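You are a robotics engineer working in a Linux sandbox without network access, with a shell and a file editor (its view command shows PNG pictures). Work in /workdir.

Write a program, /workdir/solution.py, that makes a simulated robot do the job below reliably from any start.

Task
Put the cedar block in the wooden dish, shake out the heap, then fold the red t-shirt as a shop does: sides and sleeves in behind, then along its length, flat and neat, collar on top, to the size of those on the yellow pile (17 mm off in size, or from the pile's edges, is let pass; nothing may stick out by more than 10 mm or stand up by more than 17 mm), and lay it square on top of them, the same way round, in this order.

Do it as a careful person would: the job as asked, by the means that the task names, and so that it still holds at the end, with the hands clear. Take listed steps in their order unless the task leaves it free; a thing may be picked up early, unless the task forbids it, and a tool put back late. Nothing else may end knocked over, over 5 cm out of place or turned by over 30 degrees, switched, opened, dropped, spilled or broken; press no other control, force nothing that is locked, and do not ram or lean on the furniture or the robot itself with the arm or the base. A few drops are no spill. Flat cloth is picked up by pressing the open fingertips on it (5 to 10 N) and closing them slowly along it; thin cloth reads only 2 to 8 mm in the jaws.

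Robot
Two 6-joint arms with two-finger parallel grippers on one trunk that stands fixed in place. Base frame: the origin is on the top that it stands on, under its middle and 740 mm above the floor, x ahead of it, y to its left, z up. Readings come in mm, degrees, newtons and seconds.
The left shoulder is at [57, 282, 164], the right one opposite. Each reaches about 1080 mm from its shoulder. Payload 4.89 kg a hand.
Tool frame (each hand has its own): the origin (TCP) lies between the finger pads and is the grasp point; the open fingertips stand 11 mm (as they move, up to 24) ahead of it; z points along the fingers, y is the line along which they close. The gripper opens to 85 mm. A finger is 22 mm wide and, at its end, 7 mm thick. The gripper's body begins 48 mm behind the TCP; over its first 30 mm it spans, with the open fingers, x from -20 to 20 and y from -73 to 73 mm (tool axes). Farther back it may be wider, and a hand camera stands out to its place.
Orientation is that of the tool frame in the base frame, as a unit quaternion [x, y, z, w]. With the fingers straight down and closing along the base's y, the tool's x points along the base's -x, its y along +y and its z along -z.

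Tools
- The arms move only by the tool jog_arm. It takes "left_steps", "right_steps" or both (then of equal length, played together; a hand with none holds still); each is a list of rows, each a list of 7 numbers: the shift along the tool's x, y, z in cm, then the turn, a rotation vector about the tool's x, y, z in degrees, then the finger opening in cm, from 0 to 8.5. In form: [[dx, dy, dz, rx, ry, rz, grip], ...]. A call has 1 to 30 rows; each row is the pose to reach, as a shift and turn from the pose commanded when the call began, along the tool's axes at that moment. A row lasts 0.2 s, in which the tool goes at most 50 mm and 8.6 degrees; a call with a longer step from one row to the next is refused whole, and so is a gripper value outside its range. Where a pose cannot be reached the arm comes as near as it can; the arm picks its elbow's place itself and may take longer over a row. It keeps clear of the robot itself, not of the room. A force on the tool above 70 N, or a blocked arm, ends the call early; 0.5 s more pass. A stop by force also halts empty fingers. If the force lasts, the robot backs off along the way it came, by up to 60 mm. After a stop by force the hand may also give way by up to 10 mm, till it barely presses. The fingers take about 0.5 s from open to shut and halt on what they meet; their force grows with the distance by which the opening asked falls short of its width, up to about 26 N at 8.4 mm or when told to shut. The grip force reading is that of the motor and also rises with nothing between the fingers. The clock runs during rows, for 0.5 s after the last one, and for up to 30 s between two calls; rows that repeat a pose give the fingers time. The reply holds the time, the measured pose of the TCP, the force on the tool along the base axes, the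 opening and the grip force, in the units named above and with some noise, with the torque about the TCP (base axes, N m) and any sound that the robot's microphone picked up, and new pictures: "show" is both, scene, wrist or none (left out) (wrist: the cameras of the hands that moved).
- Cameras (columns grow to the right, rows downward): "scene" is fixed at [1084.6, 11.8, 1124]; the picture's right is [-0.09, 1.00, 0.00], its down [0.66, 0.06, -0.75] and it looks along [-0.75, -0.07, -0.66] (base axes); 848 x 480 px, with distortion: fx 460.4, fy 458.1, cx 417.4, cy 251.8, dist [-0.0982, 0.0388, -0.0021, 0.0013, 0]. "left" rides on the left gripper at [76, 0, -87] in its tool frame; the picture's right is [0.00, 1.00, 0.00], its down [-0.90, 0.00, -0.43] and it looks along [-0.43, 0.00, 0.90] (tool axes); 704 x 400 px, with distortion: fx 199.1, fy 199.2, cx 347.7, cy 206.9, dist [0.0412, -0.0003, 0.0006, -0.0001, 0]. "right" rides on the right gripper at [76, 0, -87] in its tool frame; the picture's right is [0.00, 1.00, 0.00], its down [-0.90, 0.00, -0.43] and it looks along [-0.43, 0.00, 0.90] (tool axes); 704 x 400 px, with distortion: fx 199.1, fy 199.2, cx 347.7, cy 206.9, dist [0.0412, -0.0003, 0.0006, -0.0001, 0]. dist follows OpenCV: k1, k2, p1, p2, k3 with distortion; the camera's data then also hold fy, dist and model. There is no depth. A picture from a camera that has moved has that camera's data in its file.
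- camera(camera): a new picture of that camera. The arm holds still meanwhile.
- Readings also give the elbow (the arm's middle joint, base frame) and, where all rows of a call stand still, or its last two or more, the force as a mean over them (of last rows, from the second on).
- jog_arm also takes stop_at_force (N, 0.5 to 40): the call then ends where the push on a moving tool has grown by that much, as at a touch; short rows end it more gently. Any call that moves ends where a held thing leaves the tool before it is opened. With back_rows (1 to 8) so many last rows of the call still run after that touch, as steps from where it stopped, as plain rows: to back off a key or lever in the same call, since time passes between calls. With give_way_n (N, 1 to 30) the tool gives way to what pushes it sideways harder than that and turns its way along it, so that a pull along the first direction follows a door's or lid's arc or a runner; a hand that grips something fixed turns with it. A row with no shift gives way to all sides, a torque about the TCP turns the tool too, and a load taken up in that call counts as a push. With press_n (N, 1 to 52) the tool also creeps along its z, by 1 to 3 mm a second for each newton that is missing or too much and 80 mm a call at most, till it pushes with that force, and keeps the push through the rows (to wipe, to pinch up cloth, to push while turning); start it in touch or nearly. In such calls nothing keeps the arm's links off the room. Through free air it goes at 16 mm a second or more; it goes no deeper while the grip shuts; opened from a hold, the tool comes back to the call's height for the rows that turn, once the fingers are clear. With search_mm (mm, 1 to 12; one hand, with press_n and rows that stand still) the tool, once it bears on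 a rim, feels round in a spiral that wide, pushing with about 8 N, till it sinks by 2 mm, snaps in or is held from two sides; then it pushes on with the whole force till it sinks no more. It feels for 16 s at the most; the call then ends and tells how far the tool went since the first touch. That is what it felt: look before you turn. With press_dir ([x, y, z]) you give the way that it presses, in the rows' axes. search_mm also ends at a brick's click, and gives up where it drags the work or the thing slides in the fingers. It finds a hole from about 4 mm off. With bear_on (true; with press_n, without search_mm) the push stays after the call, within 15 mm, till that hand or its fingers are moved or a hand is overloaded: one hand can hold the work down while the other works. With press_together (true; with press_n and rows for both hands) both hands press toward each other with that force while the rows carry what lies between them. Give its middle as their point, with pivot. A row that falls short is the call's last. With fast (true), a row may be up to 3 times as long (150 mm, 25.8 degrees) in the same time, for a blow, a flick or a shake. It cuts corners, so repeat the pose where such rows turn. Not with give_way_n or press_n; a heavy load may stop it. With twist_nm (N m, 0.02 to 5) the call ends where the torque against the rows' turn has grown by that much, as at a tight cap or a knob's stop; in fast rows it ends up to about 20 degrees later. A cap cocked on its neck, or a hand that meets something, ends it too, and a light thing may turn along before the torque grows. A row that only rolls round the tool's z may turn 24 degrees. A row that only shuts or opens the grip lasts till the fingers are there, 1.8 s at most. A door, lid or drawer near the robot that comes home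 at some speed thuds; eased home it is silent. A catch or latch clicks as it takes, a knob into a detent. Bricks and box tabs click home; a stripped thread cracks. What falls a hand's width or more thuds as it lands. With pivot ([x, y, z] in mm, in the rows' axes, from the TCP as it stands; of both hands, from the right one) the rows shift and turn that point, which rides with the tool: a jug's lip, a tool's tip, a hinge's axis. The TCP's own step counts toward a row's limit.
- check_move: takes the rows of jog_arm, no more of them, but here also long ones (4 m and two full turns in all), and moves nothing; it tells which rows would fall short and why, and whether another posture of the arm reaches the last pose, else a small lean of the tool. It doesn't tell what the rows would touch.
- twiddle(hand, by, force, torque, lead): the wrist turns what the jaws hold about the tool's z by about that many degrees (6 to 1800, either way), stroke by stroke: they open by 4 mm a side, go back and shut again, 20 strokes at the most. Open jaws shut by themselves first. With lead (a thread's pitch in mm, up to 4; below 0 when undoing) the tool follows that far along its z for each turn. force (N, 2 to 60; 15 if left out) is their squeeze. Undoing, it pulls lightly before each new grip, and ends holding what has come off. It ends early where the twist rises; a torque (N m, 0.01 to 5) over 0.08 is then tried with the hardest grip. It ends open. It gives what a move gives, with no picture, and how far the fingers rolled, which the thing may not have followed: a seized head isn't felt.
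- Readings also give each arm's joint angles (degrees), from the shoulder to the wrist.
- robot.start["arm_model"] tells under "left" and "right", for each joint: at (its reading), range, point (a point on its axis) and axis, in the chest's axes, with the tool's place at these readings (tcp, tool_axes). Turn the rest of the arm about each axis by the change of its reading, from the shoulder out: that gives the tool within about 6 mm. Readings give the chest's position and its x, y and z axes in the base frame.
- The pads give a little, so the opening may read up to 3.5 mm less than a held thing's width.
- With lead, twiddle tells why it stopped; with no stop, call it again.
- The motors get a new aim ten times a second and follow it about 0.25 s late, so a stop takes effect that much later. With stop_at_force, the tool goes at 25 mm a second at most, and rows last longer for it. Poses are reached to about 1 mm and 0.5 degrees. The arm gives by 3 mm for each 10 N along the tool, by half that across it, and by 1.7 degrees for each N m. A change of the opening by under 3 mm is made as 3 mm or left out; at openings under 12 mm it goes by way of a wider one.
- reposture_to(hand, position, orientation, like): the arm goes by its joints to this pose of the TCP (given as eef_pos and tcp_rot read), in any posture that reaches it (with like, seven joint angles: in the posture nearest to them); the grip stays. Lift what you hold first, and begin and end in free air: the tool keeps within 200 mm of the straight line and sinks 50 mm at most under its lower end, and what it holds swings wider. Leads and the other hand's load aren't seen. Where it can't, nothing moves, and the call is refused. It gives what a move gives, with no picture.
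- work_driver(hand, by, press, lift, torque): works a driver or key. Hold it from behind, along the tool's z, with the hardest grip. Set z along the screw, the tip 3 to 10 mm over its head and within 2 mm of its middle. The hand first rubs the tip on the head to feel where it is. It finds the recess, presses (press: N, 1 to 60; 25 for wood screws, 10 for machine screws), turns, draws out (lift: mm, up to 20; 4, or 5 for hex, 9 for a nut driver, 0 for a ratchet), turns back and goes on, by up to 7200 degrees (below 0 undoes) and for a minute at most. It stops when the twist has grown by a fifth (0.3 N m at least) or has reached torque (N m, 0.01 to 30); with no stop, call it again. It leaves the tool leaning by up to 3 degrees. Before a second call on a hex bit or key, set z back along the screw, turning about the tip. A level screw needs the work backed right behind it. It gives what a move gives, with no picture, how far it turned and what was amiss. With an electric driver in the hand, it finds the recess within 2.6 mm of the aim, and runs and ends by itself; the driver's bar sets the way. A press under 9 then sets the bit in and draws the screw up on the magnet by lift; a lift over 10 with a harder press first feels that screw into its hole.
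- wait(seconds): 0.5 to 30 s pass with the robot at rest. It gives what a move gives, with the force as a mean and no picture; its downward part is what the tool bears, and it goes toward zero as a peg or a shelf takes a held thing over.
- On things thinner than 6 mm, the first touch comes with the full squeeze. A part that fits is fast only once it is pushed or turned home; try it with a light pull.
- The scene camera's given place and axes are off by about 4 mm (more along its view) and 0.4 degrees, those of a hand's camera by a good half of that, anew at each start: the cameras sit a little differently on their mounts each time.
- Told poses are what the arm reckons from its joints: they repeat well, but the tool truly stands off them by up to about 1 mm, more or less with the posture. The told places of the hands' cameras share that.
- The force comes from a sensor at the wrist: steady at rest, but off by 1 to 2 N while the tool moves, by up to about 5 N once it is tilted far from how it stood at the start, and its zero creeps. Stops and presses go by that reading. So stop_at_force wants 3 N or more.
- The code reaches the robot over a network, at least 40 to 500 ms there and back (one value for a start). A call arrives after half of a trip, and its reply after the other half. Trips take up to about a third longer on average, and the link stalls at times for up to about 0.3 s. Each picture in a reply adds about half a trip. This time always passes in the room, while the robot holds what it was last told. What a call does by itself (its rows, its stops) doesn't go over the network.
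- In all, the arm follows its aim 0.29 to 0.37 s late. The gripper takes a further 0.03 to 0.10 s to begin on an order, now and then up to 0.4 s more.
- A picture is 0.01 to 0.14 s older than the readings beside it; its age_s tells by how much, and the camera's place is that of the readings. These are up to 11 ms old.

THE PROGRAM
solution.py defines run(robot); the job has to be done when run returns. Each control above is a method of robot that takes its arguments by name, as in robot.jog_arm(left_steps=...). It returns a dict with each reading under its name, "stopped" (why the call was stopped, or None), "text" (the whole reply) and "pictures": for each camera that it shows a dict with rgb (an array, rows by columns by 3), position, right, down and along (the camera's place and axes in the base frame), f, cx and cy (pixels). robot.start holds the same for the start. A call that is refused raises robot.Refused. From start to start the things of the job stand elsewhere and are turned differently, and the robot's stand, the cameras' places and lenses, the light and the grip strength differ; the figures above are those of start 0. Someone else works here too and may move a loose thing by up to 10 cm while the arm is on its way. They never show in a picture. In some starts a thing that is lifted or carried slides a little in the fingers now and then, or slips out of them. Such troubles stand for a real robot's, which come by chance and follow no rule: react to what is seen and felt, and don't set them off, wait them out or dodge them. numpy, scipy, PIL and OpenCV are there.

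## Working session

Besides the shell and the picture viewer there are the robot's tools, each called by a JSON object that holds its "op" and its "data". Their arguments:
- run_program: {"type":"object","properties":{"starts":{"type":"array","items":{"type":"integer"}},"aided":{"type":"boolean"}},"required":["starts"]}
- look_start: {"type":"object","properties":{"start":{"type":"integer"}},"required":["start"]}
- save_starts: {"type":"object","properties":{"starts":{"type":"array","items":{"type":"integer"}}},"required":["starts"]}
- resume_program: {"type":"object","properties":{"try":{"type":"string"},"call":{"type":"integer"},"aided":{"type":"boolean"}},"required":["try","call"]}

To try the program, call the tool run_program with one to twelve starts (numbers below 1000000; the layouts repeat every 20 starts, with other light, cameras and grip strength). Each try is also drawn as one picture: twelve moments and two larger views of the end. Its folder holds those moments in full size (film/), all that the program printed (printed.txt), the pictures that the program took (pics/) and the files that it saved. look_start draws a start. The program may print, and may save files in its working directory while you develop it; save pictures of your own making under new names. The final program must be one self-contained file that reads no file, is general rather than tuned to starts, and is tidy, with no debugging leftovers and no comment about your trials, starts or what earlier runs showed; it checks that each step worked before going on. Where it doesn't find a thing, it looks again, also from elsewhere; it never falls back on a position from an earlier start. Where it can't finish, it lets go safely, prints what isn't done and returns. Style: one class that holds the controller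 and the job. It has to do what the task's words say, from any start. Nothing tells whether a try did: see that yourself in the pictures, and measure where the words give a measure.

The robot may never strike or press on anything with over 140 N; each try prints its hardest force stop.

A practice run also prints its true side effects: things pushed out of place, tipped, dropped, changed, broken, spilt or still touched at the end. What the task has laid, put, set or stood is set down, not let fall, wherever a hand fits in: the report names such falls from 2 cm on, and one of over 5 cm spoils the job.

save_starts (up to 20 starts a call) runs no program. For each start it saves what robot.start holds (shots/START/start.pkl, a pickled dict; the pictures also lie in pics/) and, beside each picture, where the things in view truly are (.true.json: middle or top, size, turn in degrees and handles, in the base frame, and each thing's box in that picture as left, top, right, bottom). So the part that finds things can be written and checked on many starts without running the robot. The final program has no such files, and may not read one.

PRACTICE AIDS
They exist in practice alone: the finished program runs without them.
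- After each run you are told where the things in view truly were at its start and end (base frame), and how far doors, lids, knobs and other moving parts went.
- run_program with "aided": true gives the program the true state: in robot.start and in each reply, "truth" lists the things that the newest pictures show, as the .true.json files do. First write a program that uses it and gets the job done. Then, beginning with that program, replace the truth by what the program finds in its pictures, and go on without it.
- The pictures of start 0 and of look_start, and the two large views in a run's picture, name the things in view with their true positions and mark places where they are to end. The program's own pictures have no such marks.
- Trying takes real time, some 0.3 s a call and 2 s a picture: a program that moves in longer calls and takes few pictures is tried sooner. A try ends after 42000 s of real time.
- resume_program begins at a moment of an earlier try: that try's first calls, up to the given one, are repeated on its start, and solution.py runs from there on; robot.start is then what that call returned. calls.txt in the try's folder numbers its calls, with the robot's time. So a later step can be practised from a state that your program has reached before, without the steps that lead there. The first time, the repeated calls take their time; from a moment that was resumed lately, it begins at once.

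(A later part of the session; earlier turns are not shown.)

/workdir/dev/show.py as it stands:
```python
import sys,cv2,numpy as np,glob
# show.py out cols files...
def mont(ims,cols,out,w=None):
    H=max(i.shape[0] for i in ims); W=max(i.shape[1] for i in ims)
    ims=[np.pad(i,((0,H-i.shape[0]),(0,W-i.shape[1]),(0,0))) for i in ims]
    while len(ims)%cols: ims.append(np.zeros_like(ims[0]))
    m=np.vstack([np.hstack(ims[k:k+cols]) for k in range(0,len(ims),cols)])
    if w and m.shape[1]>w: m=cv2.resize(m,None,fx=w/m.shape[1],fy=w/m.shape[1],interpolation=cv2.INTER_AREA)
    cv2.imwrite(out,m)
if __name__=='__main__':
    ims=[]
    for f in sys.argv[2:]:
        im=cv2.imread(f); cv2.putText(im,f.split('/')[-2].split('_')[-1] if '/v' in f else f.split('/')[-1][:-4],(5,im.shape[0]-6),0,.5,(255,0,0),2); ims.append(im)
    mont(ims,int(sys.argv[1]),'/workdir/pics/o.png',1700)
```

```bash
cd /workdir && sed -n 1,420p src/c_job.py
```

```text
# ---------------------------------------------------------------------------- the job

PARKED = {"left": pose((520, 420), 280, 0, 85), "right": pose((470, -300), 280, 0, 85)}
ASIDE = {"left": pose((520, 570), 280, 0, 85), "right": pose((480, -520), 280, 0, 85)}
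PILE_SIZE, PILE_TOP = vec(229, 189), 42
DISH_SIZE, DISH_FLOOR = vec(160, 110), 6
BLOCK_SIZE, BLOCK_HEIGHT = vec(65, 35), 18
FOLDED_LENGTH = 245
# Ways to let go, as rows of (shift, opening): on the spot, stroking a pinched rim flat, and off a fold.
LET_GO = ((0, 20), (0, 20), (8, 20))
STROKE = ((4, 20), (8, 20), (17, 20), (25, 20), (34, 20), (42, 20))
OFF_FOLD = ((4, 14), (9, 24), (14, 34), (14, 34), (18, 34))
# The last stops of the hands on their way onto the pile: (along, to the left, height, turn).
ONTO_PILE = np.array([(-74, 5, 136, -3), (-36, 2, 112, -2), (-7, 1, 74, -1.5), (1, 1, 62, -1.5), (0, 1, 54, -1.5)])


def other(hand):
    return HANDS[hand == "left"]


def either_way(*pairs):
    """Pairs of places for the left and the right hand, or the other way about."""
    return [np.array(pairs, float), np.array(pairs, float)[:, ::-1]]


class ShirtFolder:
    def __init__(self, robot):
        self.robot = robot
        self.reply = robot.start
        self.at = {hand: self.measured(hand) for hand in HANDS}
        self.edge = 650.0
        self.pile = self.dish = self.work = None
        self.holding = ()
        self.ends = []
        self.tried = []
        self.setbacks = 0
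        self.luck = np.random.default_rng(0)

    # ------------------------------------------------------------------------ moving

    def measured(self, hand):
        axes = Rotation.from_quat(self.reply[hand + "_tcp_rot"]).as_matrix()
        lean = -unit(axes[:2, 2]) * np.degrees(np.arccos(np.clip(-axes[2, 2], -1, 1)))
        joints = self.reply[hand + "_joint angles"]
        rough = (joints[0] - joints[6]) * (1 if hand == "right" else -1)
        yaw = rough + wrap(bearing(-(tilting(lean).T @ axes)[:2, 0]) - rough)
        opening = min(self.opening(hand), 85) * (self.opening(hand) > 12)
        return np.r_[self.reply[hand + "_eef_pos"] + fingertips(axes, opening), yaw, lean, opening]

    def opening(self, hand):
        return self.reply[hand + "_opening"]

    def plan(self, goals, step=45, exact=""):
        """Rows through each hand's list of poses, and the least clearance on the way.

        The wrists lean as they need to, except where exact says: at the "end" or in "all" rows.
        """
        count = max(len(poses) for poses in goals.values())
        corners = {hand: np.array(([self.at[hand]] + list(goals.get(hand, [self.at[hand]] * count)))) for hand in HANDS}
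        counts = np.maximum(*(rows_needed(corners[hand], step, 7.5) for hand in HANDS))
        paths = {hand: spread(corners[hand], counts) for hand in HANDS}
        for hand in goals:
            paths[hand][1:, 6] = np.repeat(corners[hand][1:, 6], counts)
        fixed = np.zeros(counts.sum() + 1, bool)
        fixed[[0, -1]] = True, exact == "end"
        for hand in goals:
            if exact != "all" and pair_room(paths, self.edge)[~fixed].min(initial=99) < 12:
                others = arm_shape(other(hand), paths[other(hand)])[0]
                paths[hand] = best_leans(hand, paths[hand], fixed, others, self.edge)
        counts = np.maximum(*(rows_needed(paths[hand], max(step + 1, 47), 8) for hand in HANDS))
        paths = {hand: spread(paths[hand], counts) for hand in HANDS}
        rooms = pair_room(paths, self.edge)
        room = rooms.min() - min(rooms[0], 0)
        if room < -2 and step > 20 and exact != "all":
            return self.plan(goals, 16, exact)
        return {hand: paths[hand][1:] for hand in goals}, room

    def play(self, paths, room, **options):
        """Send planned rows to the arms. Tells whether they ended at a touch that was asked for."""
        if room < -6:
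            raise RuntimeError("the arms have no room for a move")
        count = max(len(path) for path in paths.values())
        most = 29 if max(np.ptp(path[:, 3]) for path in paths.values()) < 140 else 18
        for rows in np.array_split(np.arange(count), -(-count // most)):
            steps = {}
            for hand, path in paths.items():
                begin = self.at[hand] if hand in self.holding else self.measured(hand)
                tcp, axes = tool_frames(np.vstack([begin, path[rows]]))
                turns = Rotation.from_matrix(axes[0].T @ axes[1:]).as_rotvec(degrees=True)
                steps[hand + "_steps"] = np.column_stack([(tcp[1:] - tcp[0]) @ axes[0] / 10, turns, path[rows, 6] / 10])
            pace = 3 if options.get("fast") else 1
            if any(length(step[0, :3]) > 4.9 * pace or length(step[0, 3:6]) > 8.4 * pace for step in steps.values()):
                steps = {name: np.vstack([step[0] * ([0.5] * 6 + [1]), step]) for name, step in steps.items()}
            try:
                self.reply = self.robot.jog_arm(**{name: step.tolist() for name, step in steps.items()}, **options)
            except self.robot.Refused as refusal:
                raise RuntimeError(str(refusal)) from refusal
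            short = False
            for hand, path in paths.items():
                self.at[hand] = path[rows[-1]]
                behind = length(tool_frames(path[rows[-1:]])[0][0] - self.reply[hand + "_eef_pos"]) > 15
                if self.reply["stopped"] or behind:
                    self.at[hand] = self.measured(hand)
                    self.at[hand][6] *= hand not in self.holding
                    short = True
            if self.reply["stopped"] and "stop_at_force" in options:
                return True
            if short:
                raise RuntimeError(self.reply["stopped"] or "an arm fell short of its pose")
        return False

    def move(self, goals, step=45, exact="", **options):
        return self.play(*self.plan(goals, step, exact), **options)

    def travel(self, goals, exact=""):
        """Rise, cross over and come down to a pose for each hand, the hands taking turns if they must."""
        up = {hand: changed(self.at[hand], max(125 - self.at[hand][2], 0)) for hand in goals}
        over = {hand: changed(goal, max(125 - goal[2], 0)) for hand, goal in goals.items()}
        parked = {hand: changed(PARKED[hand], opening=goal[6]) for hand, goal in goals.items()}
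        detours = [[]] + [[{**up, hand: over[hand]}] for hand in goals if len(goals) > 1] + [[parked]]
        detours += [[{**up, hand: parked[hand]}, {**over, hand: parked[hand]}] for hand in goals if len(goals) > 1]
        plans = []
        for detour in detours:
            stops = [self.at, up] + detour + [over, goals]
            stops = [b for a, b in zip(stops, stops[1:]) if any(abs(a[hand] - b[hand]).max() > 0.1 for hand in goals)]
            if not stops:
                return
            plans.append(self.plan({hand: [stop[hand] for stop in stops] for hand in goals}, exact=exact))
            if plans[-1][1] > 0:
                break
        self.play(*max(plans, key=lambda plan: plan[1]))

    def make_room(self):
        """Step the hands out of a tight place."""
        shifts = [vec(*(35 * heading(angle)), rise) for angle in range(0, 360, 45) for rise in (0, 20)] + [vec(0, 0, 0)]
        options = {hand: [changed(self.at[hand], shift[2], shift[:2]) for shift in shifts] for hand in HANDS}
        ends = {"left": np.repeat(options["left"], len(shifts), 0), "right": np.tile(options["right"], (len(shifts), 1))}
        room = pair_room(ends, self.edge)
        if room[-1] < 12:
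            self.play({hand: ends[hand][[room.argmax()]] for hand in HANDS}, 0)

    # ------------------------------------------------------------------------ looking

    def picture(self, hand):
        return self.robot.camera(camera=hand)["pictures"][hand]

    def look(self, hand, place, height):
        """A picture from so high above a place, with the other hand out of the way."""
        view = pose(place + vec(60, 0), height, 0, 85, (8, 0))
        clear = ASIDE if (place[1] > 0) == (hand == "right") and abs(place[1]) > 40 else PARKED
        with suppress(RuntimeError):
            self.travel({hand: view, other(hand): clear[other(hand)]})
        return self.picture(hand)

    def search(self, name, find, hand, places, height):
        """Look for a thing from above one place or several, then from around there."""
        for shift in ((0, 0, 0), (-70, 70, 40), (-70, -90, 40), (50, 0, 70)):
            for place in np.atleast_2d(places):
                found = find(self.look(hand, place + shift[:2], height + shift[2]))
                if found is not None:
                    return found
        raise RuntimeError(f"the {name} is not to be seen")

    def on_table(self, picture, height):
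        colour, seen = plan_view(picture, height)
        return colour, seen, GRID[..., 0] < self.edge + 25

    def find_pile(self, picture):
        colour, seen, table = self.on_table(picture, PILE_TOP - 8)
        pile = best_box(yellowness(colour) * table, (0.19, 0.12), seen, PILE_SIZE, 35)
        if pile is not None:
            ahead, aside = np.moveaxis(in_box(pile, GRID), -1, 0)
            near, far = (colour[..., 2][(abs(ahead - end) < 22) & (abs(aside) < 45)].std() for end in (72, -72))
            pile.angle += 180 * (far > near)
        return pile

    def find_dish(self, picture):
        colour, seen, table = self.on_table(picture, 20)
        return best_box(colour @ vec(2, -1, -0.5) * table, (0.31, 0.24, 0.42), seen, DISH_SIZE, 22)

    def find_block(self, picture):
        """The block, and the height of what it stands on: the pile, the dish or the top."""
        for floor in (PILE_TOP, DISH_FLOOR, 0):
            colour, seen, table = self.on_table(picture, floor + BLOCK_HEIGHT - 3)
            block = best_box(colour[..., 0] * table, (0.33, 0.26, 0.42), seen, BLOCK_SIZE, 21)
            if block is not None:
                on_pile, in_dish = (within(box, block.middle) > 0 for box in (self.pile, self.dish))
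                block.floor = PILE_TOP * on_pile + DISH_FLOOR * in_dish
                if abs(block.floor - floor) < 10:
                    return block
        return None

    def find_cloth(self, picture, height=3):
        colour, seen, table = self.on_table(picture, height)
        found = patches(ndimage.binary_closing(is_red(colour) & seen & table, iterations=2), 9000)
        if not found:
            return None
        cloth = read_shirt(colour, found[0])
        cloth.middle, cloth.whole = GRID[cloth.mask].mean(0), in_view(cloth.mask, seen)
        return cloth

    def see_pile(self):
        self.pile = self.search("pile", self.find_pile, "left", self.pile.middle, 330)

    def see_work(self):
        """Look at the cloth that is being folded, from above where it was left."""
        for _ in range(2):
            on_pile = within(self.pile, self.work.middle) > 0
            hand, height, level = ("left", 330, PILE_TOP + 10) if on_pile else ("right", 380, 7)
            place = np.clip(self.work.middle, (230, -330), (520, 340))
            cloth = self.search("shirt", lambda picture: self.find_cloth(picture, level), hand, place, height)
            expected, self.work = self.work.middle, read_folds(cloth, self.work.angle)
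            if cloth.whole and length(self.work.middle - expected) < 90:
                break
        return self.work

    def see_shirt(self):
        """Look at the loose cloth; its depth map leaves out the places where it cannot be pinched."""
        cloth = self.search("shirt", self.find_cloth, "right", vec(self.edge - 270, -120), 470)
        if not cloth.whole:
            place = np.clip(cloth.middle + (30, 0), (170, -300), (520, 30))
            cloth = self.search("shirt", self.find_cloth, "right", place, 480)
        cloth.depth = cloth.depth - self.footing(GRID)[1]
        return cloth

    def survey(self):
        self.travel({"left": pose((500, 250), 420, 0, 85, (8, 0)), "right": pose((430, -300), 470, 0, 85, (6, 0))})
        first, from_left = self.picture("right"), self.picture("left")
        self.travel({"right": pose((540, -160), 470, 0, 85, (6, 0))})
        self.edge = front_edge(first, self.picture("right"))
        self.dish = self.find_dish(first) or self.search("dish", self.find_dish, "right", vec(self.edge - 170, -460), 350)
        self.pile = self.find_pile(from_left) or self.search("pile", self.find_pile, "left", vec(self.edge - 170, 230), 380)

    # ------------------------------------------------------------------------ the block

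    def one_hand_stance(self, hand, places, height, yaws, opening):
        """For each place, the hand's best pose there while the other is aside, and its cost."""
        pitches = vec(0, 12, -12, 24, -24, 34, -34)
        options = stance_options(places, height, np.tile(yaws, (len(places), 1)), pitches, opening)
        balls, room = arm_room(hand, options.reshape(-1, 7) + HALF_WAY_DOWN, self.edge)
        room = np.minimum(room, ball_gap(balls, arm_shape(other(hand), ASIDE[other(hand)][None])[0]) - ARM_GAP)
        cost = cramp(room).reshape(len(places), -1) + length(options[..., 4:6]) ** 2 / 40 + abs(options[..., 3]) / 90
        return options[np.arange(len(places)), cost.argmin(1)], cost.min(1)

    def grip_on(self, box, height, opening):
        yaws = wrap(2 * box.angle) / 2 + vec(0, 180, -180)
        return self.one_hand_stance("right", box.middle[None], height, yaws, opening)[0][0]

    def take_block(self, near):
        places = [near, *np.linspace(self.dish.middle, self.pile.middle, 4)]
        block = self.search("block", self.find_block, "right", places, 260)
        for _ in range(4):
            grip = self.grip_on(block, block.floor + 5, 60)
            self.travel({"left": ASIDE["left"], "right": changed(grip, 60)}, "end")
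            before, block = block, self.find_block(self.picture("right")) or block
            if length(block.middle - before.middle) < 15:
                break
        grip = self.grip_on(block, block.floor + 5, 60)
        self.travel({"right": changed(grip, 30)}, "end")
        self.move({"right": [grip]}, 12, "all", stop_at_force=8)
        self.move({"right": [changed(self.at["right"], opening=0)]}, exact="all")
        self.holding = ("right",)
        self.check_grip("block", 12)

    def put_block(self):
        """Look at the dish from beside it, come in low and set the block down by touch."""
        for _ in range(4):
            down = self.grip_on(self.dish, DISH_FLOOR, 0)
            beside = 60 * heading(down[3]) + 130 * heading(down[3] + 90)
            self.travel({"right": changed(down, 170, beside)})
            self.check_grip("block", 12)
            before, self.dish = self.dish, self.find_dish(self.picture("right")) or self.dish
            if length(self.dish.middle - before.middle) > 20:
                continue
            down = self.grip_on(self.dish, DISH_FLOOR, 0)
            self.move({"right": [changed(down, 45, 0.7 * beside), changed(down, 45), changed(down, 30)]}, 30, "end")
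            self.move({"right": [changed(down, -2)]}, 4, "all", stop_at_force=4)
            if self.at["right"][2] < DISH_FLOOR + 16:
                return self.release([(0, self.opening("right") + 14)] * 3)
        raise RuntimeError("the block does not go into the dish")

    def see_block_in_dish(self):
        self.dish = self.search("dish", self.find_dish, "right", self.dish.middle, 240)
        block = self.find_block(self.picture("right"))
        return block is not None and block.floor == DISH_FLOOR

    def clear_pile(self):
        place = self.pile.middle
        for _ in range(6):
            try:
                self.take_block(place)
                self.put_block()
                place = self.dish.middle
            except RuntimeError as trouble:
                place = self.at["right"][:2]
                self.recover(trouble, cloth=False)
            if self.see_block_in_dish():
                return
            with suppress(RuntimeError):
                self.see_pile()
        raise RuntimeError("the block does not stay in the dish")

    # ------------------------------------------------------------------------ holding cloth

    def check_grip(self, name="cloth", least=1.0):
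        for hand in self.holding:
            if self.opening(hand) < least:
                raise RuntimeError(f"the {name} is not in the {hand} hand")

    def release(self, rows, way=(0, 0)):
        """Open the fingers row by row while shifting along a way, and rise in the last row."""
        rises = [0] * (len(rows) - 1) + [50]
        self.move({hand: [changed(self.at[hand], rise, shift * vec(*way), opening) for rise, (shift, opening) in zip(rises, rows)]
                   for hand in self.holding}, 30)
        self.holding = ()

    def footing(self, places):
        """The height that fingers come down on at places, and a cost where they would meet a rim."""
        pile, dish = within(self.pile, places), within(self.dish, places)
        rim = (pile > -40) & (pile < 15) | (dish > -45) | (places[..., 0] > self.edge - 8)
        return PILE_TOP * (pile > 0), 1000 * rim

    def doubt(self, hand, places):
        """A cost for places where that hand has already pinched in vain since the cloth was last laid."""
        return 200 * sum(length(places - stance[hand][:2]) < 25 for stance in self.tried if hand in stance)

    def stance_for(self, pair, twists=(0, 30, -30), floor=None, **manner):
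        """Both hands' poses for a pinch at two places, and how awkward they are."""
        pair = np.array(pair, float)
        floors, rims = self.footing(pair) if floor is None else (floor, vec(0))
        stances, cost = best_stances(pair[None], 0.5, self.edge, twists, (0, 12, -12, 24, -24), **manner)
        stances[0, :, 2] += floors
        return dict(zip(HANDS, stances[0])), cost[0] + rims.sum() + sum(map(self.doubt, HANDS, pair))

    def pinch(self, stance, inward=(0, 0)):
        """Press the open fingertips on the cloth and close them along it, onto the inward one if given."""
        self.tried.append(stance)
        self.travel({**ASIDE, **{hand: changed(goal, HOVER) for hand, goal in stance.items()}}, "end")
        closing = {}
        for hand, goal in stance.items():
            openings = [*np.linspace(goal[6], 13, round((goal[6] - 13) / 9) + 1), 0, 0]
            closing[hand] = [changed(goal, rise) for rise in (13, 8, 5, 3, 1, 0)]
            closing[hand] += [changed(goal, 0, vec(*inward) * (goal[6] - max(opening, 4)) / 2, opening) for opening in openings]
        self.move(closing, exact="all")
        self.holding = tuple(stance)
        self.check_grip()

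    def hold(self):
        """The held edge: its middle (x, y, z), the bearing of the line between the hands, and its width."""
        pair = np.array([self.at[hand][:3] for hand in self.holding])
        if len(pair) == 1:
            return np.r_[pair[0], 90, 0]
        return np.r_[pair.mean(0), line_of(pair), length(pair[0, :2] - pair[1, :2])]

    def carried(self, stops):
        """The hands' poses that take the held edge through stops, given as hold() gives them."""
        now = self.hold()
        stops = np.vstack([now, stops])
        if len(self.holding) == 1:
            stops[:, 3:] = now[3:]
        stops = spread(stops, np.maximum(np.ceil(abs(np.diff(stops[:, 3])) / 18), 1).astype(int))[1:]
        return {hand: [pose(stop[:2] + (0.5 if hand == "left" else -0.5) * stop[4] * heading(stop[3]), stop[2],
                            self.at[hand][3] + stop[3] - now[3]) for stop in stops] for hand in self.holding}

    def carry(self, stops, step=45, **options):
        self.move(self.carried(stops), step, **options)
        self.check_grip()

    def hang(self, height, width=None):
        """Lift the cloth clear over the middle of the top, pull it taut between two hands and shake it."""
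        start = self.hold()
        aside = {("left",): -10, ("right",): -130}.get(self.holding, -100)
        hanging = vec(min(self.edge - 130, 450), aside, height, 90, width or start[4])
        self.carry([start + (0, 0, 70, 0, 0), (start + hanging) / 2 + (0, 0, 90, 0, 0), hanging])
        if len(self.holding) == 2 and not width:
            self.carry([np.r_[hanging[:4], 520]], 16, stop_at_force=3)
            hanging = self.hold() - (0, 0, 0, 0, 12)
        jerks = [(0, 0, 50), (0, 0, -35), (0, 0, -35), (40, 0, 50), (-30, 0, -35), (-30, 0, -35), (30, 0, 40)]
        self.carry([hanging] + [hanging + (*jerk, 0, 0) for jerk in jerks] + [hanging] * 4, 140, fast=True)

    def plan_lay(self, outline, later, width):
        """Where to end a lay (best first), so that the cloth lies free and can be reached later.

        All is given as (out from the held edge, along it toward the left hand). A later task is a
        list of choices; a choice is a pair of places to pinch, and any pairs to carry them to.
        """
        taken = self.pile.mask | self.dish.mask | (GRID[..., 0] < 10)
        for foot, radius in (((-7, 0), 60), ((60, 420), 85), ((60, -420), 85)):
            taken = taken | (length(GRID - foot) < radius)
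        free = depth_in(~taken)
        deep = outline[:, 0].max()
        points = np.vstack([along(np.vstack([outline, outline[0]]), 35), along(np.array([(0, 0), (deep, 0)]), 70)])
        ends = np.array([(0, width / 2), (0, -width / 2)])
        tasks = [([[ends + (share * (deep + 130), 0)]], share * deep + 7, np.inf) for share in (0, 1, 0.5, 0.2)]
        tasks[1:1] = [(choices, 0, most) for choices, most in later]

        def laid(lays, local):
            line = heading(lays[:, None, 2])
            return lays[:, None, :2] - leftward(line) * local[:, :1] + line * local[:, 1:]

        def awkward(lays, pairs, height):
            cost = 0
            for index, pair in enumerate(pairs):
                places, pinching = laid(lays, np.array(pair, float)), height < 20 and not index
                pitches = (0, 24, -24) if pinching else (0, 22, -22, 44, -44)
                cost = cost + best_stances(places, height, self.edge, (0,), pitches)[1]
                lacking = np.maximum(45 - sample(free, places), places[..., 0] - self.edge + 25)
                cost = cost + (height < 20) * (np.maximum(lacking, 0) ** 2).sum(1) / 4
            return cost

        def best(lays):
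            cost = self.luck.uniform(0, 4 * min(self.setbacks, 6), len(lays))
            for drag, weight, overhang in ((0, 1, 1), (70, 0.05, 0.01)):
                where = laid(lays, points + (drag, 0))
                cost += weight * (np.maximum(28 - sample(free, where), 0) ** 2).sum(1) / 25
                cost += overhang * (np.maximum(where[..., 0] - self.edge + 18, 0) ** 2).sum(1) / 25
            cost += (length(laid(lays, points).mean(1) - (self.edge - 280, -140)) / 100) ** 2
            for count, (choices, height, most) in enumerate(tasks):
```

```bash
cd /workdir && sed -n 420,790p src/c_job.py; cat src/z_run.py; cat dev/build.py; cat dev/exp/all.py; cat dev/exp/block.py
```

```text
            for count, (choices, height, most) in enumerate(tasks):
                keep = np.argsort(cost)[:1200 // (count + 1)]
                lays, cost = lays[keep], cost[keep]
                cost += np.minimum(np.min([awkward(lays, pairs, height) for pairs in choices], 0), most)
            return lays[np.argsort(cost)]

        def lattice(*axes):
            return np.stack(np.meshgrid(*axes), -1).reshape(-1, 3).astype(float)

        rough = best(lattice(np.arange(60, 620, 35), np.arange(-400, 200, 35), np.arange(-30, 211, 12)))
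        fine = best(rough[0] + lattice(np.arange(-24, 25, 12), np.arange(-24, 25, 12), (-6, 0, 6)))
        return np.vstack([fine[:3], rough[:12]])

    def lay(self, outline, held=((0, 1), (0, -1)), later=(), parting=LET_GO):
        """Lower the hanging cloth while drawing it over the top, and let go.

        The outline, the held pair and the later tasks share one frame; gives where that frame comes to lie.
        """
        held = np.array(held, float)
        edge = frame(held.mean(0), bearing(held[0] - held[1]) - 90)
        outline, width = in_box(edge, outline), self.hold()[4]
        later = [([in_box(edge, np.array(pairs, float)) for pairs in choices], most) for choices, most in later]
        deep = outline[:, 0].max()
        for x, y, line in self.plan_lay(outline, later, max(width, 130)):
            out = heading(line - 90)
            stops = [np.r_[(x, y) + out * far, height, line, width]
                     for far, height in ((deep + 130, deep + 25), (22, 20), (0, 7), (-parting[-1][0], 7))]
            if self.plan(self.carried(stops))[1] > 2:
                break
        else:
            raise RuntimeError("there is no room to lay the shirt down")
        self.carry([stops[0]] * 3, 35)
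        self.carry(stops[1:3], 35)
        self.ends, self.tried = [self.at[hand][:2] for hand in self.holding], []
        self.release(parting, -out)
        return frame(from_box(frame(vec(x, y), line - 90), in_box(edge, vec(0, 0))), line - 90 - edge.angle)

    def set_down(self, cloth):
        """Bring what is still in the hands down onto the top."""
        if cloth and self.hold()[2] > 170:
            self.hang(490, self.hold()[4])
            self.lay(ROPE)
        else:
            self.move({hand: [changed(self.at[hand], 10 * cloth - self.at[hand][2])] for hand in self.holding},
                      12, stop_at_force=5)

    def recover(self, trouble, cloth=True):
        """Get free and put down whatever is still held after a step went wrong."""
        print("setback:", trouble)
        self.setbacks += 1
        empty = [hand for hand in self.holding if self.opening(hand) < 1]
        self.holding = tuple(hand for hand in self.holding if hand not in empty)
        with suppress(RuntimeError):
            self.make_room()
        with suppress(RuntimeError):
            if empty:
                self.move({hand: [changed(self.at[hand], 30, opening=20)] for hand in empty})
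                self.travel({hand: ASIDE[hand] for hand in empty})
        for gently in (cloth, False):
            with suppress(RuntimeError):
                if self.holding:
                    self.set_down(gently)
                    break
        with suppress(RuntimeError):
            if self.holding:
                self.release([(0, 24 if cloth else 60)] * 3)

    # ------------------------------------------------------------------------ shaking out

    def draw_out(self, shirt):
        """Pick the heap up by one of its tips, shake it and draw it out over the top."""
        corners = np.vstack([tips(shirt.mask), shirt.middle])
        places = np.array([inside(shirt.depth, corner, 12) for corner in corners])
        floors, liking = self.footing(places)
        liking = liking + length(corners - (self.edge - 250, -140)) / 15 - length(corners - shirt.middle) / 10
        choices = []
        for hand, yaws in (("left", np.arange(-120, 31, 30)), ("right", np.arange(-30, 121, 30))):
            stances, cost = self.one_hand_stance(hand, places, 0.5, yaws, 44)
            cost += liking + self.doubt(hand, places) + self.luck.normal(0, 1.5, len(cost))
            choices.append((cost.min(), hand, changed(stances[cost.argmin()], floors[cost.argmin()])))
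        _, hand, stance = min(choices, key=lambda choice: choice[0])
        self.ends = []
        self.pinch({hand: stance})
        self.hang(490)
        self.lay(ROPE, later=[(either_way([(-12, 0), (420, 0)]), np.inf)])

    def open_up(self, shirt):
        """Take cloth that shows no known edge by an end that was held last and the tip farthest from there."""
        corners = np.vstack([tips(shirt.mask), shirt.middle])
        ends = [corners[length(corners - end).argmin()] for end in self.ends]
        if len(ends) == 1:
            far = corners[length(corners - ends[0]).argmax()]
        else:
            far = corners[abs((corners - ends[0]) @ leftward(unit(self.ends[1] - self.ends[0]))).argmax()]
        choices = []
        for end in ends:
            for inset in (0, 25, 50):
                pair = [inside(shirt.depth, place, 12) for place in (end + inset * unit(far - end), far)]
                bias = self.luck.uniform(0, 10) + 10 * max(220 - length(end - far), 0) + 6 * inset
                choices += [(stance, cost + bias) for stance, cost in map(self.stance_for, (pair, pair[::-1]))]
        stance, cost = min(choices, key=lambda choice: choice[1])
        if cost > 900:
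            return self.draw_out(shirt)
        self.ends = []
        self.pinch(stance)
        self.hang(470)
        half = self.hold()[4] / 2
        deep = np.clip(560 - half, 330, 430)
        self.lay(np.array([(0, half + 20), (deep, 150), (deep, -150), (0, -half - 20)]))

    def relay(self, shirt):
        """Take the shirt by an edge that shows clearly, shake it and lay it anew. Gives that edge, if there was one.

        The face that hangs toward the robot comes to lie underneath. The shirt lies best when it is laid
        by its top without being turned over; a lay by its flank leads up to that, and one by its hem to both.
        """
        choices = []
        for held, known, liking in ((BY_TOP, shirt.top > 0.7 and shirt.overlap > 0.72, (0, 140)),
                                    (BY_FLANK, shirt.hem > 0.8 and shirt.overlap > 0.82, (70, 70)),
                                    (BY_HEM, shirt.hem > 0.68 and shirt.overlap > 0.6, (200, 200))):
            for turned in (False, True) if known else ():
                wanted = placed(shirt.fit, held * FLIP if turned else held)
                pair = [inside(shirt.depth, place, 13) for place in wanted]
                astray = length(pair - wanted)[int(held is BY_FLANK):].max()
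                stance, cost = self.stance_for(pair)
                face_up = shirt.face_up != turned
                again = sum(length(pair - end).min() < 70 for end in self.ends) == 2
                cost += liking[turned] + (astray / 12) ** 4 + 150 * (not face_up) + 300 * again
                choices.append((cost, stance, held, face_up))
        cost, stance, held, face_up = min(choices, key=lambda choice: choice[0], default=(np.inf,) * 4)
        if cost > 900:
            return None
        if face_up and held is not BY_HEM:
            next_pair = BY_SIDE * FLIP if held is BY_TOP else BY_TOP
        else:
            next_pair = BY_FLANK if face_up else BY_FLANK * FLIP
        self.pinch(stance)
        if held is BY_FLANK:
            self.hang(470)
        else:
            self.hang(440, np.clip(length(held[0] - held[1]), self.hold()[4] + 6, self.hold()[4] + 25))
        later = [([[next_pair]], np.inf)]
        if held is BY_HEM and face_up != shirt.face_up:
            self.lay(SHIRT, held, later + [([[held, held - (40, 0)]], np.inf)], STROKE)
        else:
            self.lay(SHIRT, held, later)
        return held

    def shake_out(self):
        """Work the cloth until it lies flat and face up; gives the stance for its first fold."""
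        self.ends, held, relays = [], None, 0
        for count in range(18):
            try:
                shirt = self.see_shirt()
                if (held is BY_TOP or count > 11) and shirt.face_up and shirt.flat:
                    stance, cost = self.stance_for(placed(shirt.fit, BY_SIDE * FLIP + ((0, 0), (0, 5))), (0, 20, -20))
                    if cost < 900:
                        return stance
                self.setbacks += count > 5
                held = self.relay(shirt) if relays < 6 else None
                relays = 0 if held is None else relays + 1
                if held is None:
                    (self.open_up if self.ends else self.draw_out)(shirt)
            except RuntimeError as trouble:
                self.recover(trouble)
        raise RuntimeError("the shirt does not come to lie flat")

    # ------------------------------------------------------------------------ folding

    def first_side(self, stance):
        """Lift the shirt along its first fold and lay it face down, with that side hanging in behind."""
        self.pinch(stance)
        self.hang(380, self.hold()[4] + 6)
        later = [(either_way([(410, 78), (410, -84)], [(-35, 78), (-35, -84)]), np.inf),
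                 (either_way([(306, -216), (16, -128)], [(306, 40), (16, -48)]), np.inf),
                 ([[[(168, 68), (168, -68)]]], 150)]
        laid = self.lay(ONE_SIDE_IN, BY_SIDE, later)
        self.work = frame(from_box(laid, (212, -40)), laid.angle)

    def fold_over(self, feet, targets, landing, flick=False):
        """Pinch an edge at two places, from its rim up to the feet, and turn it over onto the targets.

        With flick the outer fingers dip to scoop up several layers, and the turn is too quick for
        loose parts to fall out. The fingers then stroke the pinched rim flat as they leave.
        """
        way = unit((targets - feet).sum(0))
        places, choices = feet - way * 14, []
        for order in ([0, 1], [1, 0]):
            twist = wrap(2 * (bearing(way) + 90 - line_of(places[order]))) / 2
            stance, cost = self.stance_for(places[order], (twist,), -1.5 * flick, lean=-5 * flick * way, drift=10 * way)
            cost += best_stances(targets[order][None], 8, self.edge, (twist,), (0, 22, -22, 44, -44))[1][0]
            choices.append((cost, stance, order))
        _, stance, order = min(choices, key=lambda choice: choice[0])
        self.pinch(stance, way)
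        arcs = {}
        for hand, index in zip(HANDS, order):
            start = self.at[hand]
            chord = targets[index] - start[:2]
            top = max(0.37 * length(chord), 28)
            arcs[hand] = [pose(start[:2] + chord * (1 - np.cos(np.pi * share)) / 2,
                               top * np.sin(np.pi * share) ** (1 + flick) + landing[index] * share ** 0.5,
                               start[3], 0, start[4:6] * (1 - share)) for share in np.linspace(0, 1, 19)[1:]]
        paths, room = self.plan(arcs)
        paths = {hand: np.vstack([path[::-3 if flick else -1][::-1], path[-1]]) for hand, path in paths.items()}
        self.play(paths, room, fast=flick)
        self.check_grip()
        self.release(STROKE, way)

    def second_side(self, work):
        """Turn the other side and its sleeve in, by the hem's corner and the cuff's tip."""
        points = in_box(work, work.outline)
        fold = work.size[1] / 2
        hem = np.median([span(work, 0, fold - v)[0] for v in range(30, 210, 15)])
        side = np.median([span(work, 1, hem + u)[0] for u in range(15, 65, 8)])
        cuff = points[(points @ vec(0.1, -1)).argmax()]
        feet = np.array([(hem + 16, side + 22), cuff + (0, 32)])
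        targets = feet * FLIP + 2 * np.outer((max(fold - 178, side + 52), fold - 184), (0, 1))
        self.work = frame(from_box(work, (0, fold - 91)), work.angle)
        self.fold_over(from_box(work, feet), from_box(work, targets), (9, 11))

    def collar_down(self, work):
        """Turn the upper half over onto the lower one, which brings the front and the collar on top."""
        low, high = (np.median([span(work, 1, u).mean() for u in stations])
                     for stations in ((-190, -175, -150), (130, 150, 170)))
        fold = work.size[0] / 2 - FOLDED_LENGTH
        feet = np.array([(span(work, 0, high + v)[1] - 27, high + v) for v in (76, -76)])
        targets = feet * -FLIP + (2 * fold, low - high)
        self.work = frame(from_box(work, (fold - FOLDED_LENGTH / 2 - 15, 0)), work.angle)
        self.fold_over(from_box(work, feet), from_box(work, targets), (16, 16), flick=True)

    # ------------------------------------------------------------------------ stacking

    def tow(self, work, goal):
        """Pull the packet by the middle of its fold toward a place where two hands can take it."""
        place = from_box(work, (span(work, 0, 0)[1] - 11, 0))
        way = goal - place
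        choices = [self.one_hand_stance(hand, place[None], 1, vec(work.angle + turn), 30) + (hand,)
                   for hand, turn in (("right", -90), ("left", -90), ("left", -270))]
        stances, _, hand = min(choices, key=lambda choice: choice[1][0])
        self.pinch({hand: stances[0]}, -heading(work.angle))
        turn = np.clip(wrap(bearing(way) - work.angle), -45, 45) * min(length(way) / 200, 1)
        self.work = frame(goal - 100 * heading(work.angle + turn), work.angle + turn)
        start = self.at[hand]
        self.move({hand: [pose(start[:2] + way * share, 14, start[3] + turn * share) for share in (0.1, 1)]}, 22)
        self.check_grip()
        self.release(OFF_FOLD, heading(self.work.angle))

    def stack(self, work):
        """Take the packet by its fold and draw it up onto the pile."""
        clear = within(self.pile, work.outline).max() < -15
        if clear:
            self.see_pile()
        goal = frame(self.pile.middle, self.pile.angle + 180)
        pair = np.array([(span(work, 0, v)[1] - 11, v) for v in (68, -68)])
        stance, cost = self.stance_for(from_box(work, pair), (0,), opening=30, drift=-10 * heading(work.angle))
        end = frame(from_box(goal, pair.mean(0) - (5, 0)), goal.angle)
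        if cost > 900:
            if not clear:
                raise RuntimeError("the folded shirt cannot be taken where it lies")
            return self.tow(work, from_box(end, (-170, -215)))
        self.pinch(stance, -heading(work.angle))
        start = self.hold()
        line = start[3] + wrap(goal.angle - work.angle)
        routes = self.routes(np.r_[in_box(end, start[:2]), start[2], start[3] - line])
        routes = [[np.r_[from_box(end, stop[:2]), stop[2], line + stop[3], start[4]] for stop in route] for route in routes]
        stops = max(routes, key=lambda stops: min(self.plan(self.carried(stops), 20)[1], 2))
        try:
            self.carry(stops, 20)
        finally:
            self.work = frame(self.hold()[:2] - 103 * heading(self.hold()[3] - 90), self.hold()[3] - 90)
        self.release(OFF_FOLD, heading(goal.angle))

    @staticmethod
    def routes(start):
        """The hands' ways from a start onto the pile, as seen from their end: (along, to the left, height, turn).

        The packet's tail passes behind the pile, as far back as may be, and is in line before it climbs.
        The hands are at their highest then, so that it does not drag the top shirt along.
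        """
        for back, turn in ((300, 35), (285, 22), (260, 30), (245, 22), (225, 30), (205, 35)):
            swing = np.array([(-back, -150, 105, turn + 25), (-back, -30, 105, turn),
                              (5 - back, 22, 105, turn / 3), (-58 - 0.7 * back, 22, 120, -4)])
            swing[:, :2] += 165 * heading(swing[:, 3])
            if start[1] > swing[0, 1] - 60:
                swing = swing[swing[:, 1].argmax():]
            if start[1] < swing[0, 1] - 60:
                shares = np.minimum(vec(45, 110) / length(swing[0, :2] - start[:2]), (0.4, 0.8))
                lifted = start + np.outer(shares, swing[0] - start)
                lifted[:, 2] = 45, 85
                yield np.vstack([lifted, swing, ONTO_PILE[ONTO_PILE[:, 0] > swing[-1, 0] + 10]])
        yield np.vstack([start + (10, 0, 60, 0), ONTO_PILE[2:]])

    def pat(self, work):
        """Pat the packet flat with the fingertips."""
        rows = [(u, v * (-1) ** k) for k, u in enumerate((-55, -15, 25, 70)) for v in (40, -40)]
        spots = [pose(place, PILE_TOP + 12, wrap(work.angle), 33) for place in from_box(work, rows)]
        self.travel({"left": changed(spots[0], 38)})
        self.move({"left": [changed(spot, rise) for spot in spots for rise in (38, 8, 0, 0, 38)]})

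    def check_packet(self, leeway):
        """The packet has to be of the pile's size, lie square on it with its fold at the right end, and flat."""
        work = self.see_work()
        points = in_box(self.pile, work.outline)
        off_edges = abs(np.array([points.max(0), -points.min(0)]) - PILE_SIZE / 2).max()
        sticking_out = -within(work, work.outline).min()
        if work.stage != "packet" or abs(work.size - PILE_SIZE).max() > leeway or sticking_out > leeway - 5:
            raise RuntimeError("the shirt has lost its shape")
        colour, seen, table = self.on_table(self.picture("left"), PILE_TOP)
        beside = -within(work, GRID)
        showing = patches((yellowness(colour) > 0.19) & seen & table & (beside > leeway) & (beside < 40), 400)
        if off_edges > leeway + 1 or showing or abs(wrap(work.angle - self.pile.angle - 180)) > 6:
            raise RuntimeError("the shirt does not lie square on the pile")
        pictures = [self.look("left", work.middle + shift, 190) for shift in ((-70, -55), (-70, 55), (-10, 0))]
        heights = relief(pictures, work, PILE_TOP)
        if np.percentile(heights, 98) > np.median(heights) + leeway:
            raise RuntimeError("the shirt does not lie flat")

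    def fold_and_stack(self):
        """Go by what the cloth looks like, step by step, until it lies on the pile."""
        self.first_side(self.shake_out())
        steps = {"one side in": self.second_side, "strip": self.collar_down, "packet": self.stack}
        for _ in range(10):
            work = self.see_work()
            if work.stage is None:
                break
            if work.stage == "packet" and length(work.middle - self.pile.middle) < 40:
                return self.pat(work)
            try:
                steps[work.stage](work)
            except RuntimeError as trouble:
                self.recover(trouble)
        raise RuntimeError("a fold did not come out neatly")

    # ------------------------------------------------------------------------ the whole job

    def do_shirt(self):
        for leeway in (13, 14, 15, 15, 16):
            try:
                self.fold_and_stack()
                return self.check_packet(leeway)
            except RuntimeError as trouble:
                self.recover(trouble)
        raise RuntimeError("the shirt does not come to lie neatly")

    def run(self):
        to_do = ["the block is not in the dish", "the shirt is not folded and on the pile"]
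        try:
            self.survey()
            self.clear_pile()
            to_do.pop(0)
            self.see_pile()
            self.do_shirt()
            to_do = ["the block is no longer in the dish"]
            if not self.see_block_in_dish():
                self.clear_pile()
            to_do = []
        except RuntimeError as trouble:
            self.recover(trouble)
        with suppress(RuntimeError):
            self.travel(PARKED)
        print("not done: " + "; ".join(to_do) if to_do else "done")


def run(robot):
    ShirtFolder(robot).run()
import sys,glob
parts=[open(f).read() for f in sorted(glob.glob('/workdir/src/[a-y]_*.py'))]
if sys.argv[1]=='final': parts.append(open('/workdir/src/z_run.py').read())
else:
    parts+=['\n'+open('/workdir/dev/'+f).read() for f in('draw.py','wrap.py','exp/'+sys.argv[1]+'.py')]
    if len(sys.argv)>2: parts.append('def experiment(J):\n'+''.join('    '+l+'\n' for l in sys.argv[2].split('\n')))
open('/workdir/solution.py','w').write(''.join(parts)); compile(''.join(parts),'s','exec')
class Stop(Exception): pass
DEV.rounds=0; LIMIT=SimpleNamespace(rounds=2,sim=600)
def _round(J):
    DEV.rounds+=1
    if DEV.rounds>LIMIT.rounds: raise Stop('restart')
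def _time(J):
    if J.reply['time_s']>LIMIT.sim: raise Stop('time')
hook('fold_and_stack',before=_round); hook('see_shirt',before=_time)
def experiment(J): J.run()
def experiment(J):
    J.survey(); J.clear_pile(); note(DEV.truth.get('cedar block'),DEV.truth.get('wooden dish'))
    J.see_shirt(); _draw(J)
```

```bash
cd /workdir && ls; ls dev dev/exp; cat dev/alldry.sh; cat dev/fin.sh; cat dev/lib.py; cat dev/ed.py; nproc
```

```text
dev
log.txt
pics
runs
shots
solution.py
src
start0
dev:
alldry.sh
base.py
build.py
calib.py
cam.py
draw.py
dry.py
e1.py
ed.py
exp
feas.py
feas2.py
feas3.py
fin.sh
fit.py
hmap.py
kin.py
l.sh
last.sh
lay.py
lg.py
lib.py
marg.py
res.sh
show.py
src_015
src_036
src_038
stat.py
vis.py
wk.py
wrap.py
z.py
zs.py

dev/exp:
all.py
block.py
calib.py
d1.py
d3.py
dbg.py
foldlib.py
lab.py
st.py
t1.py
unfold.py
cd /workdir; python3 dev/build.py all; (timeout 560 python3 dev/dry.py "range(0,20,2)" ${1:-0} > /tmp/d0.txt 2>&1 &  timeout 560 python3 dev/dry.py "range(1,20,2)" ${1:-0} > /tmp/d1.txt 2>&1; wait); cat /tmp/d0.txt /tmp/d1.txt | tr -d "'," | paste - - | sed 's/move.*firs//' | cut -c1-200
cd /workdir; n=${1:-$(ls runs | tail -1 | cut -c1-3)}; python3 dev/wk.py "$n*" | sed 's/ \[\[.*\],\[\(.*\)\]\]$/ cuff \1/'; grep -H 'setback\|relief' runs/${n}_*/log.txt | sed "s/runs.//;s/{'lies.*'top_z': \([0-9]*\).*/z\1/" | cut -c1-150
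f=""; for d in runs/${n}_*; do echo $d $(grep -o '== [a-z_]*' $d/log.txt | cut -c4-7 | tr '\n' ' '); f="$f $(ls $d/v*.jpg | tail -1)"; done; python3 dev/show.py 4 $f
import sys,time,json,pickle,glob,os; sys.path.insert(0,'/workdir/dev')
for _f in sorted(glob.glob('/workdir/src/[a-c]_*.py')): exec(compile(open(_f).read(),_f,'exec'))
exec(open('/workdir/dev/draw.py').read())
from show import mont
def load(p):
    c=json.load(open(p[:-4]+'.json')); c['rgb']=cv2.imread(p)[...,::-1].copy()
    for k in('position','right','down','along'): c[k]=np.array(c[k],float)
    return c
def pic_of(r,call):
    d=f'/workdir/runs/{r[:3]}_start{r[4:]}'
    calls=[int(l.split()[0]) for l in open(d+'/calls.txt') if l.strip().endswith('camera')]
    fs=[f for f in sorted(glob.glob(d+'/pics/*.png')) if '/000_' not in f]
    return load(fs[calls.index(call)-len(calls)])
class Ed:
    def __init__(s,p): s.p='/workdir/'+p; s.s=open(s.p).read()
    def __call__(s,a,b):
        assert s.s.count(a)==1,(s.s.count(a),a)
        s.s=s.s.replace(a,b); open(s.p,'w').write(s.s)
    def func(s,name,new,indent='    '):
        import re
        i=s.s.index('\n'+indent+'def '+name+'(')+1
        m=re.search(r'\n\n+(?='+indent+r'[^ \n]|[^ \n])',s.s[i:]); j=i+m.start()+1 if m else len(s.s)
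        s.s=s.s[:i]+new.strip('\n')+'\n'+s.s[j:] if new.strip() else s.s[:i]+s.s[j:].lstrip('\n'); open(s.p,'w').write(s.s)
A,B,C=Ed('src/a_head.py'),Ed('src/b_see.py'),Ed('src/c_job.py')
2
```

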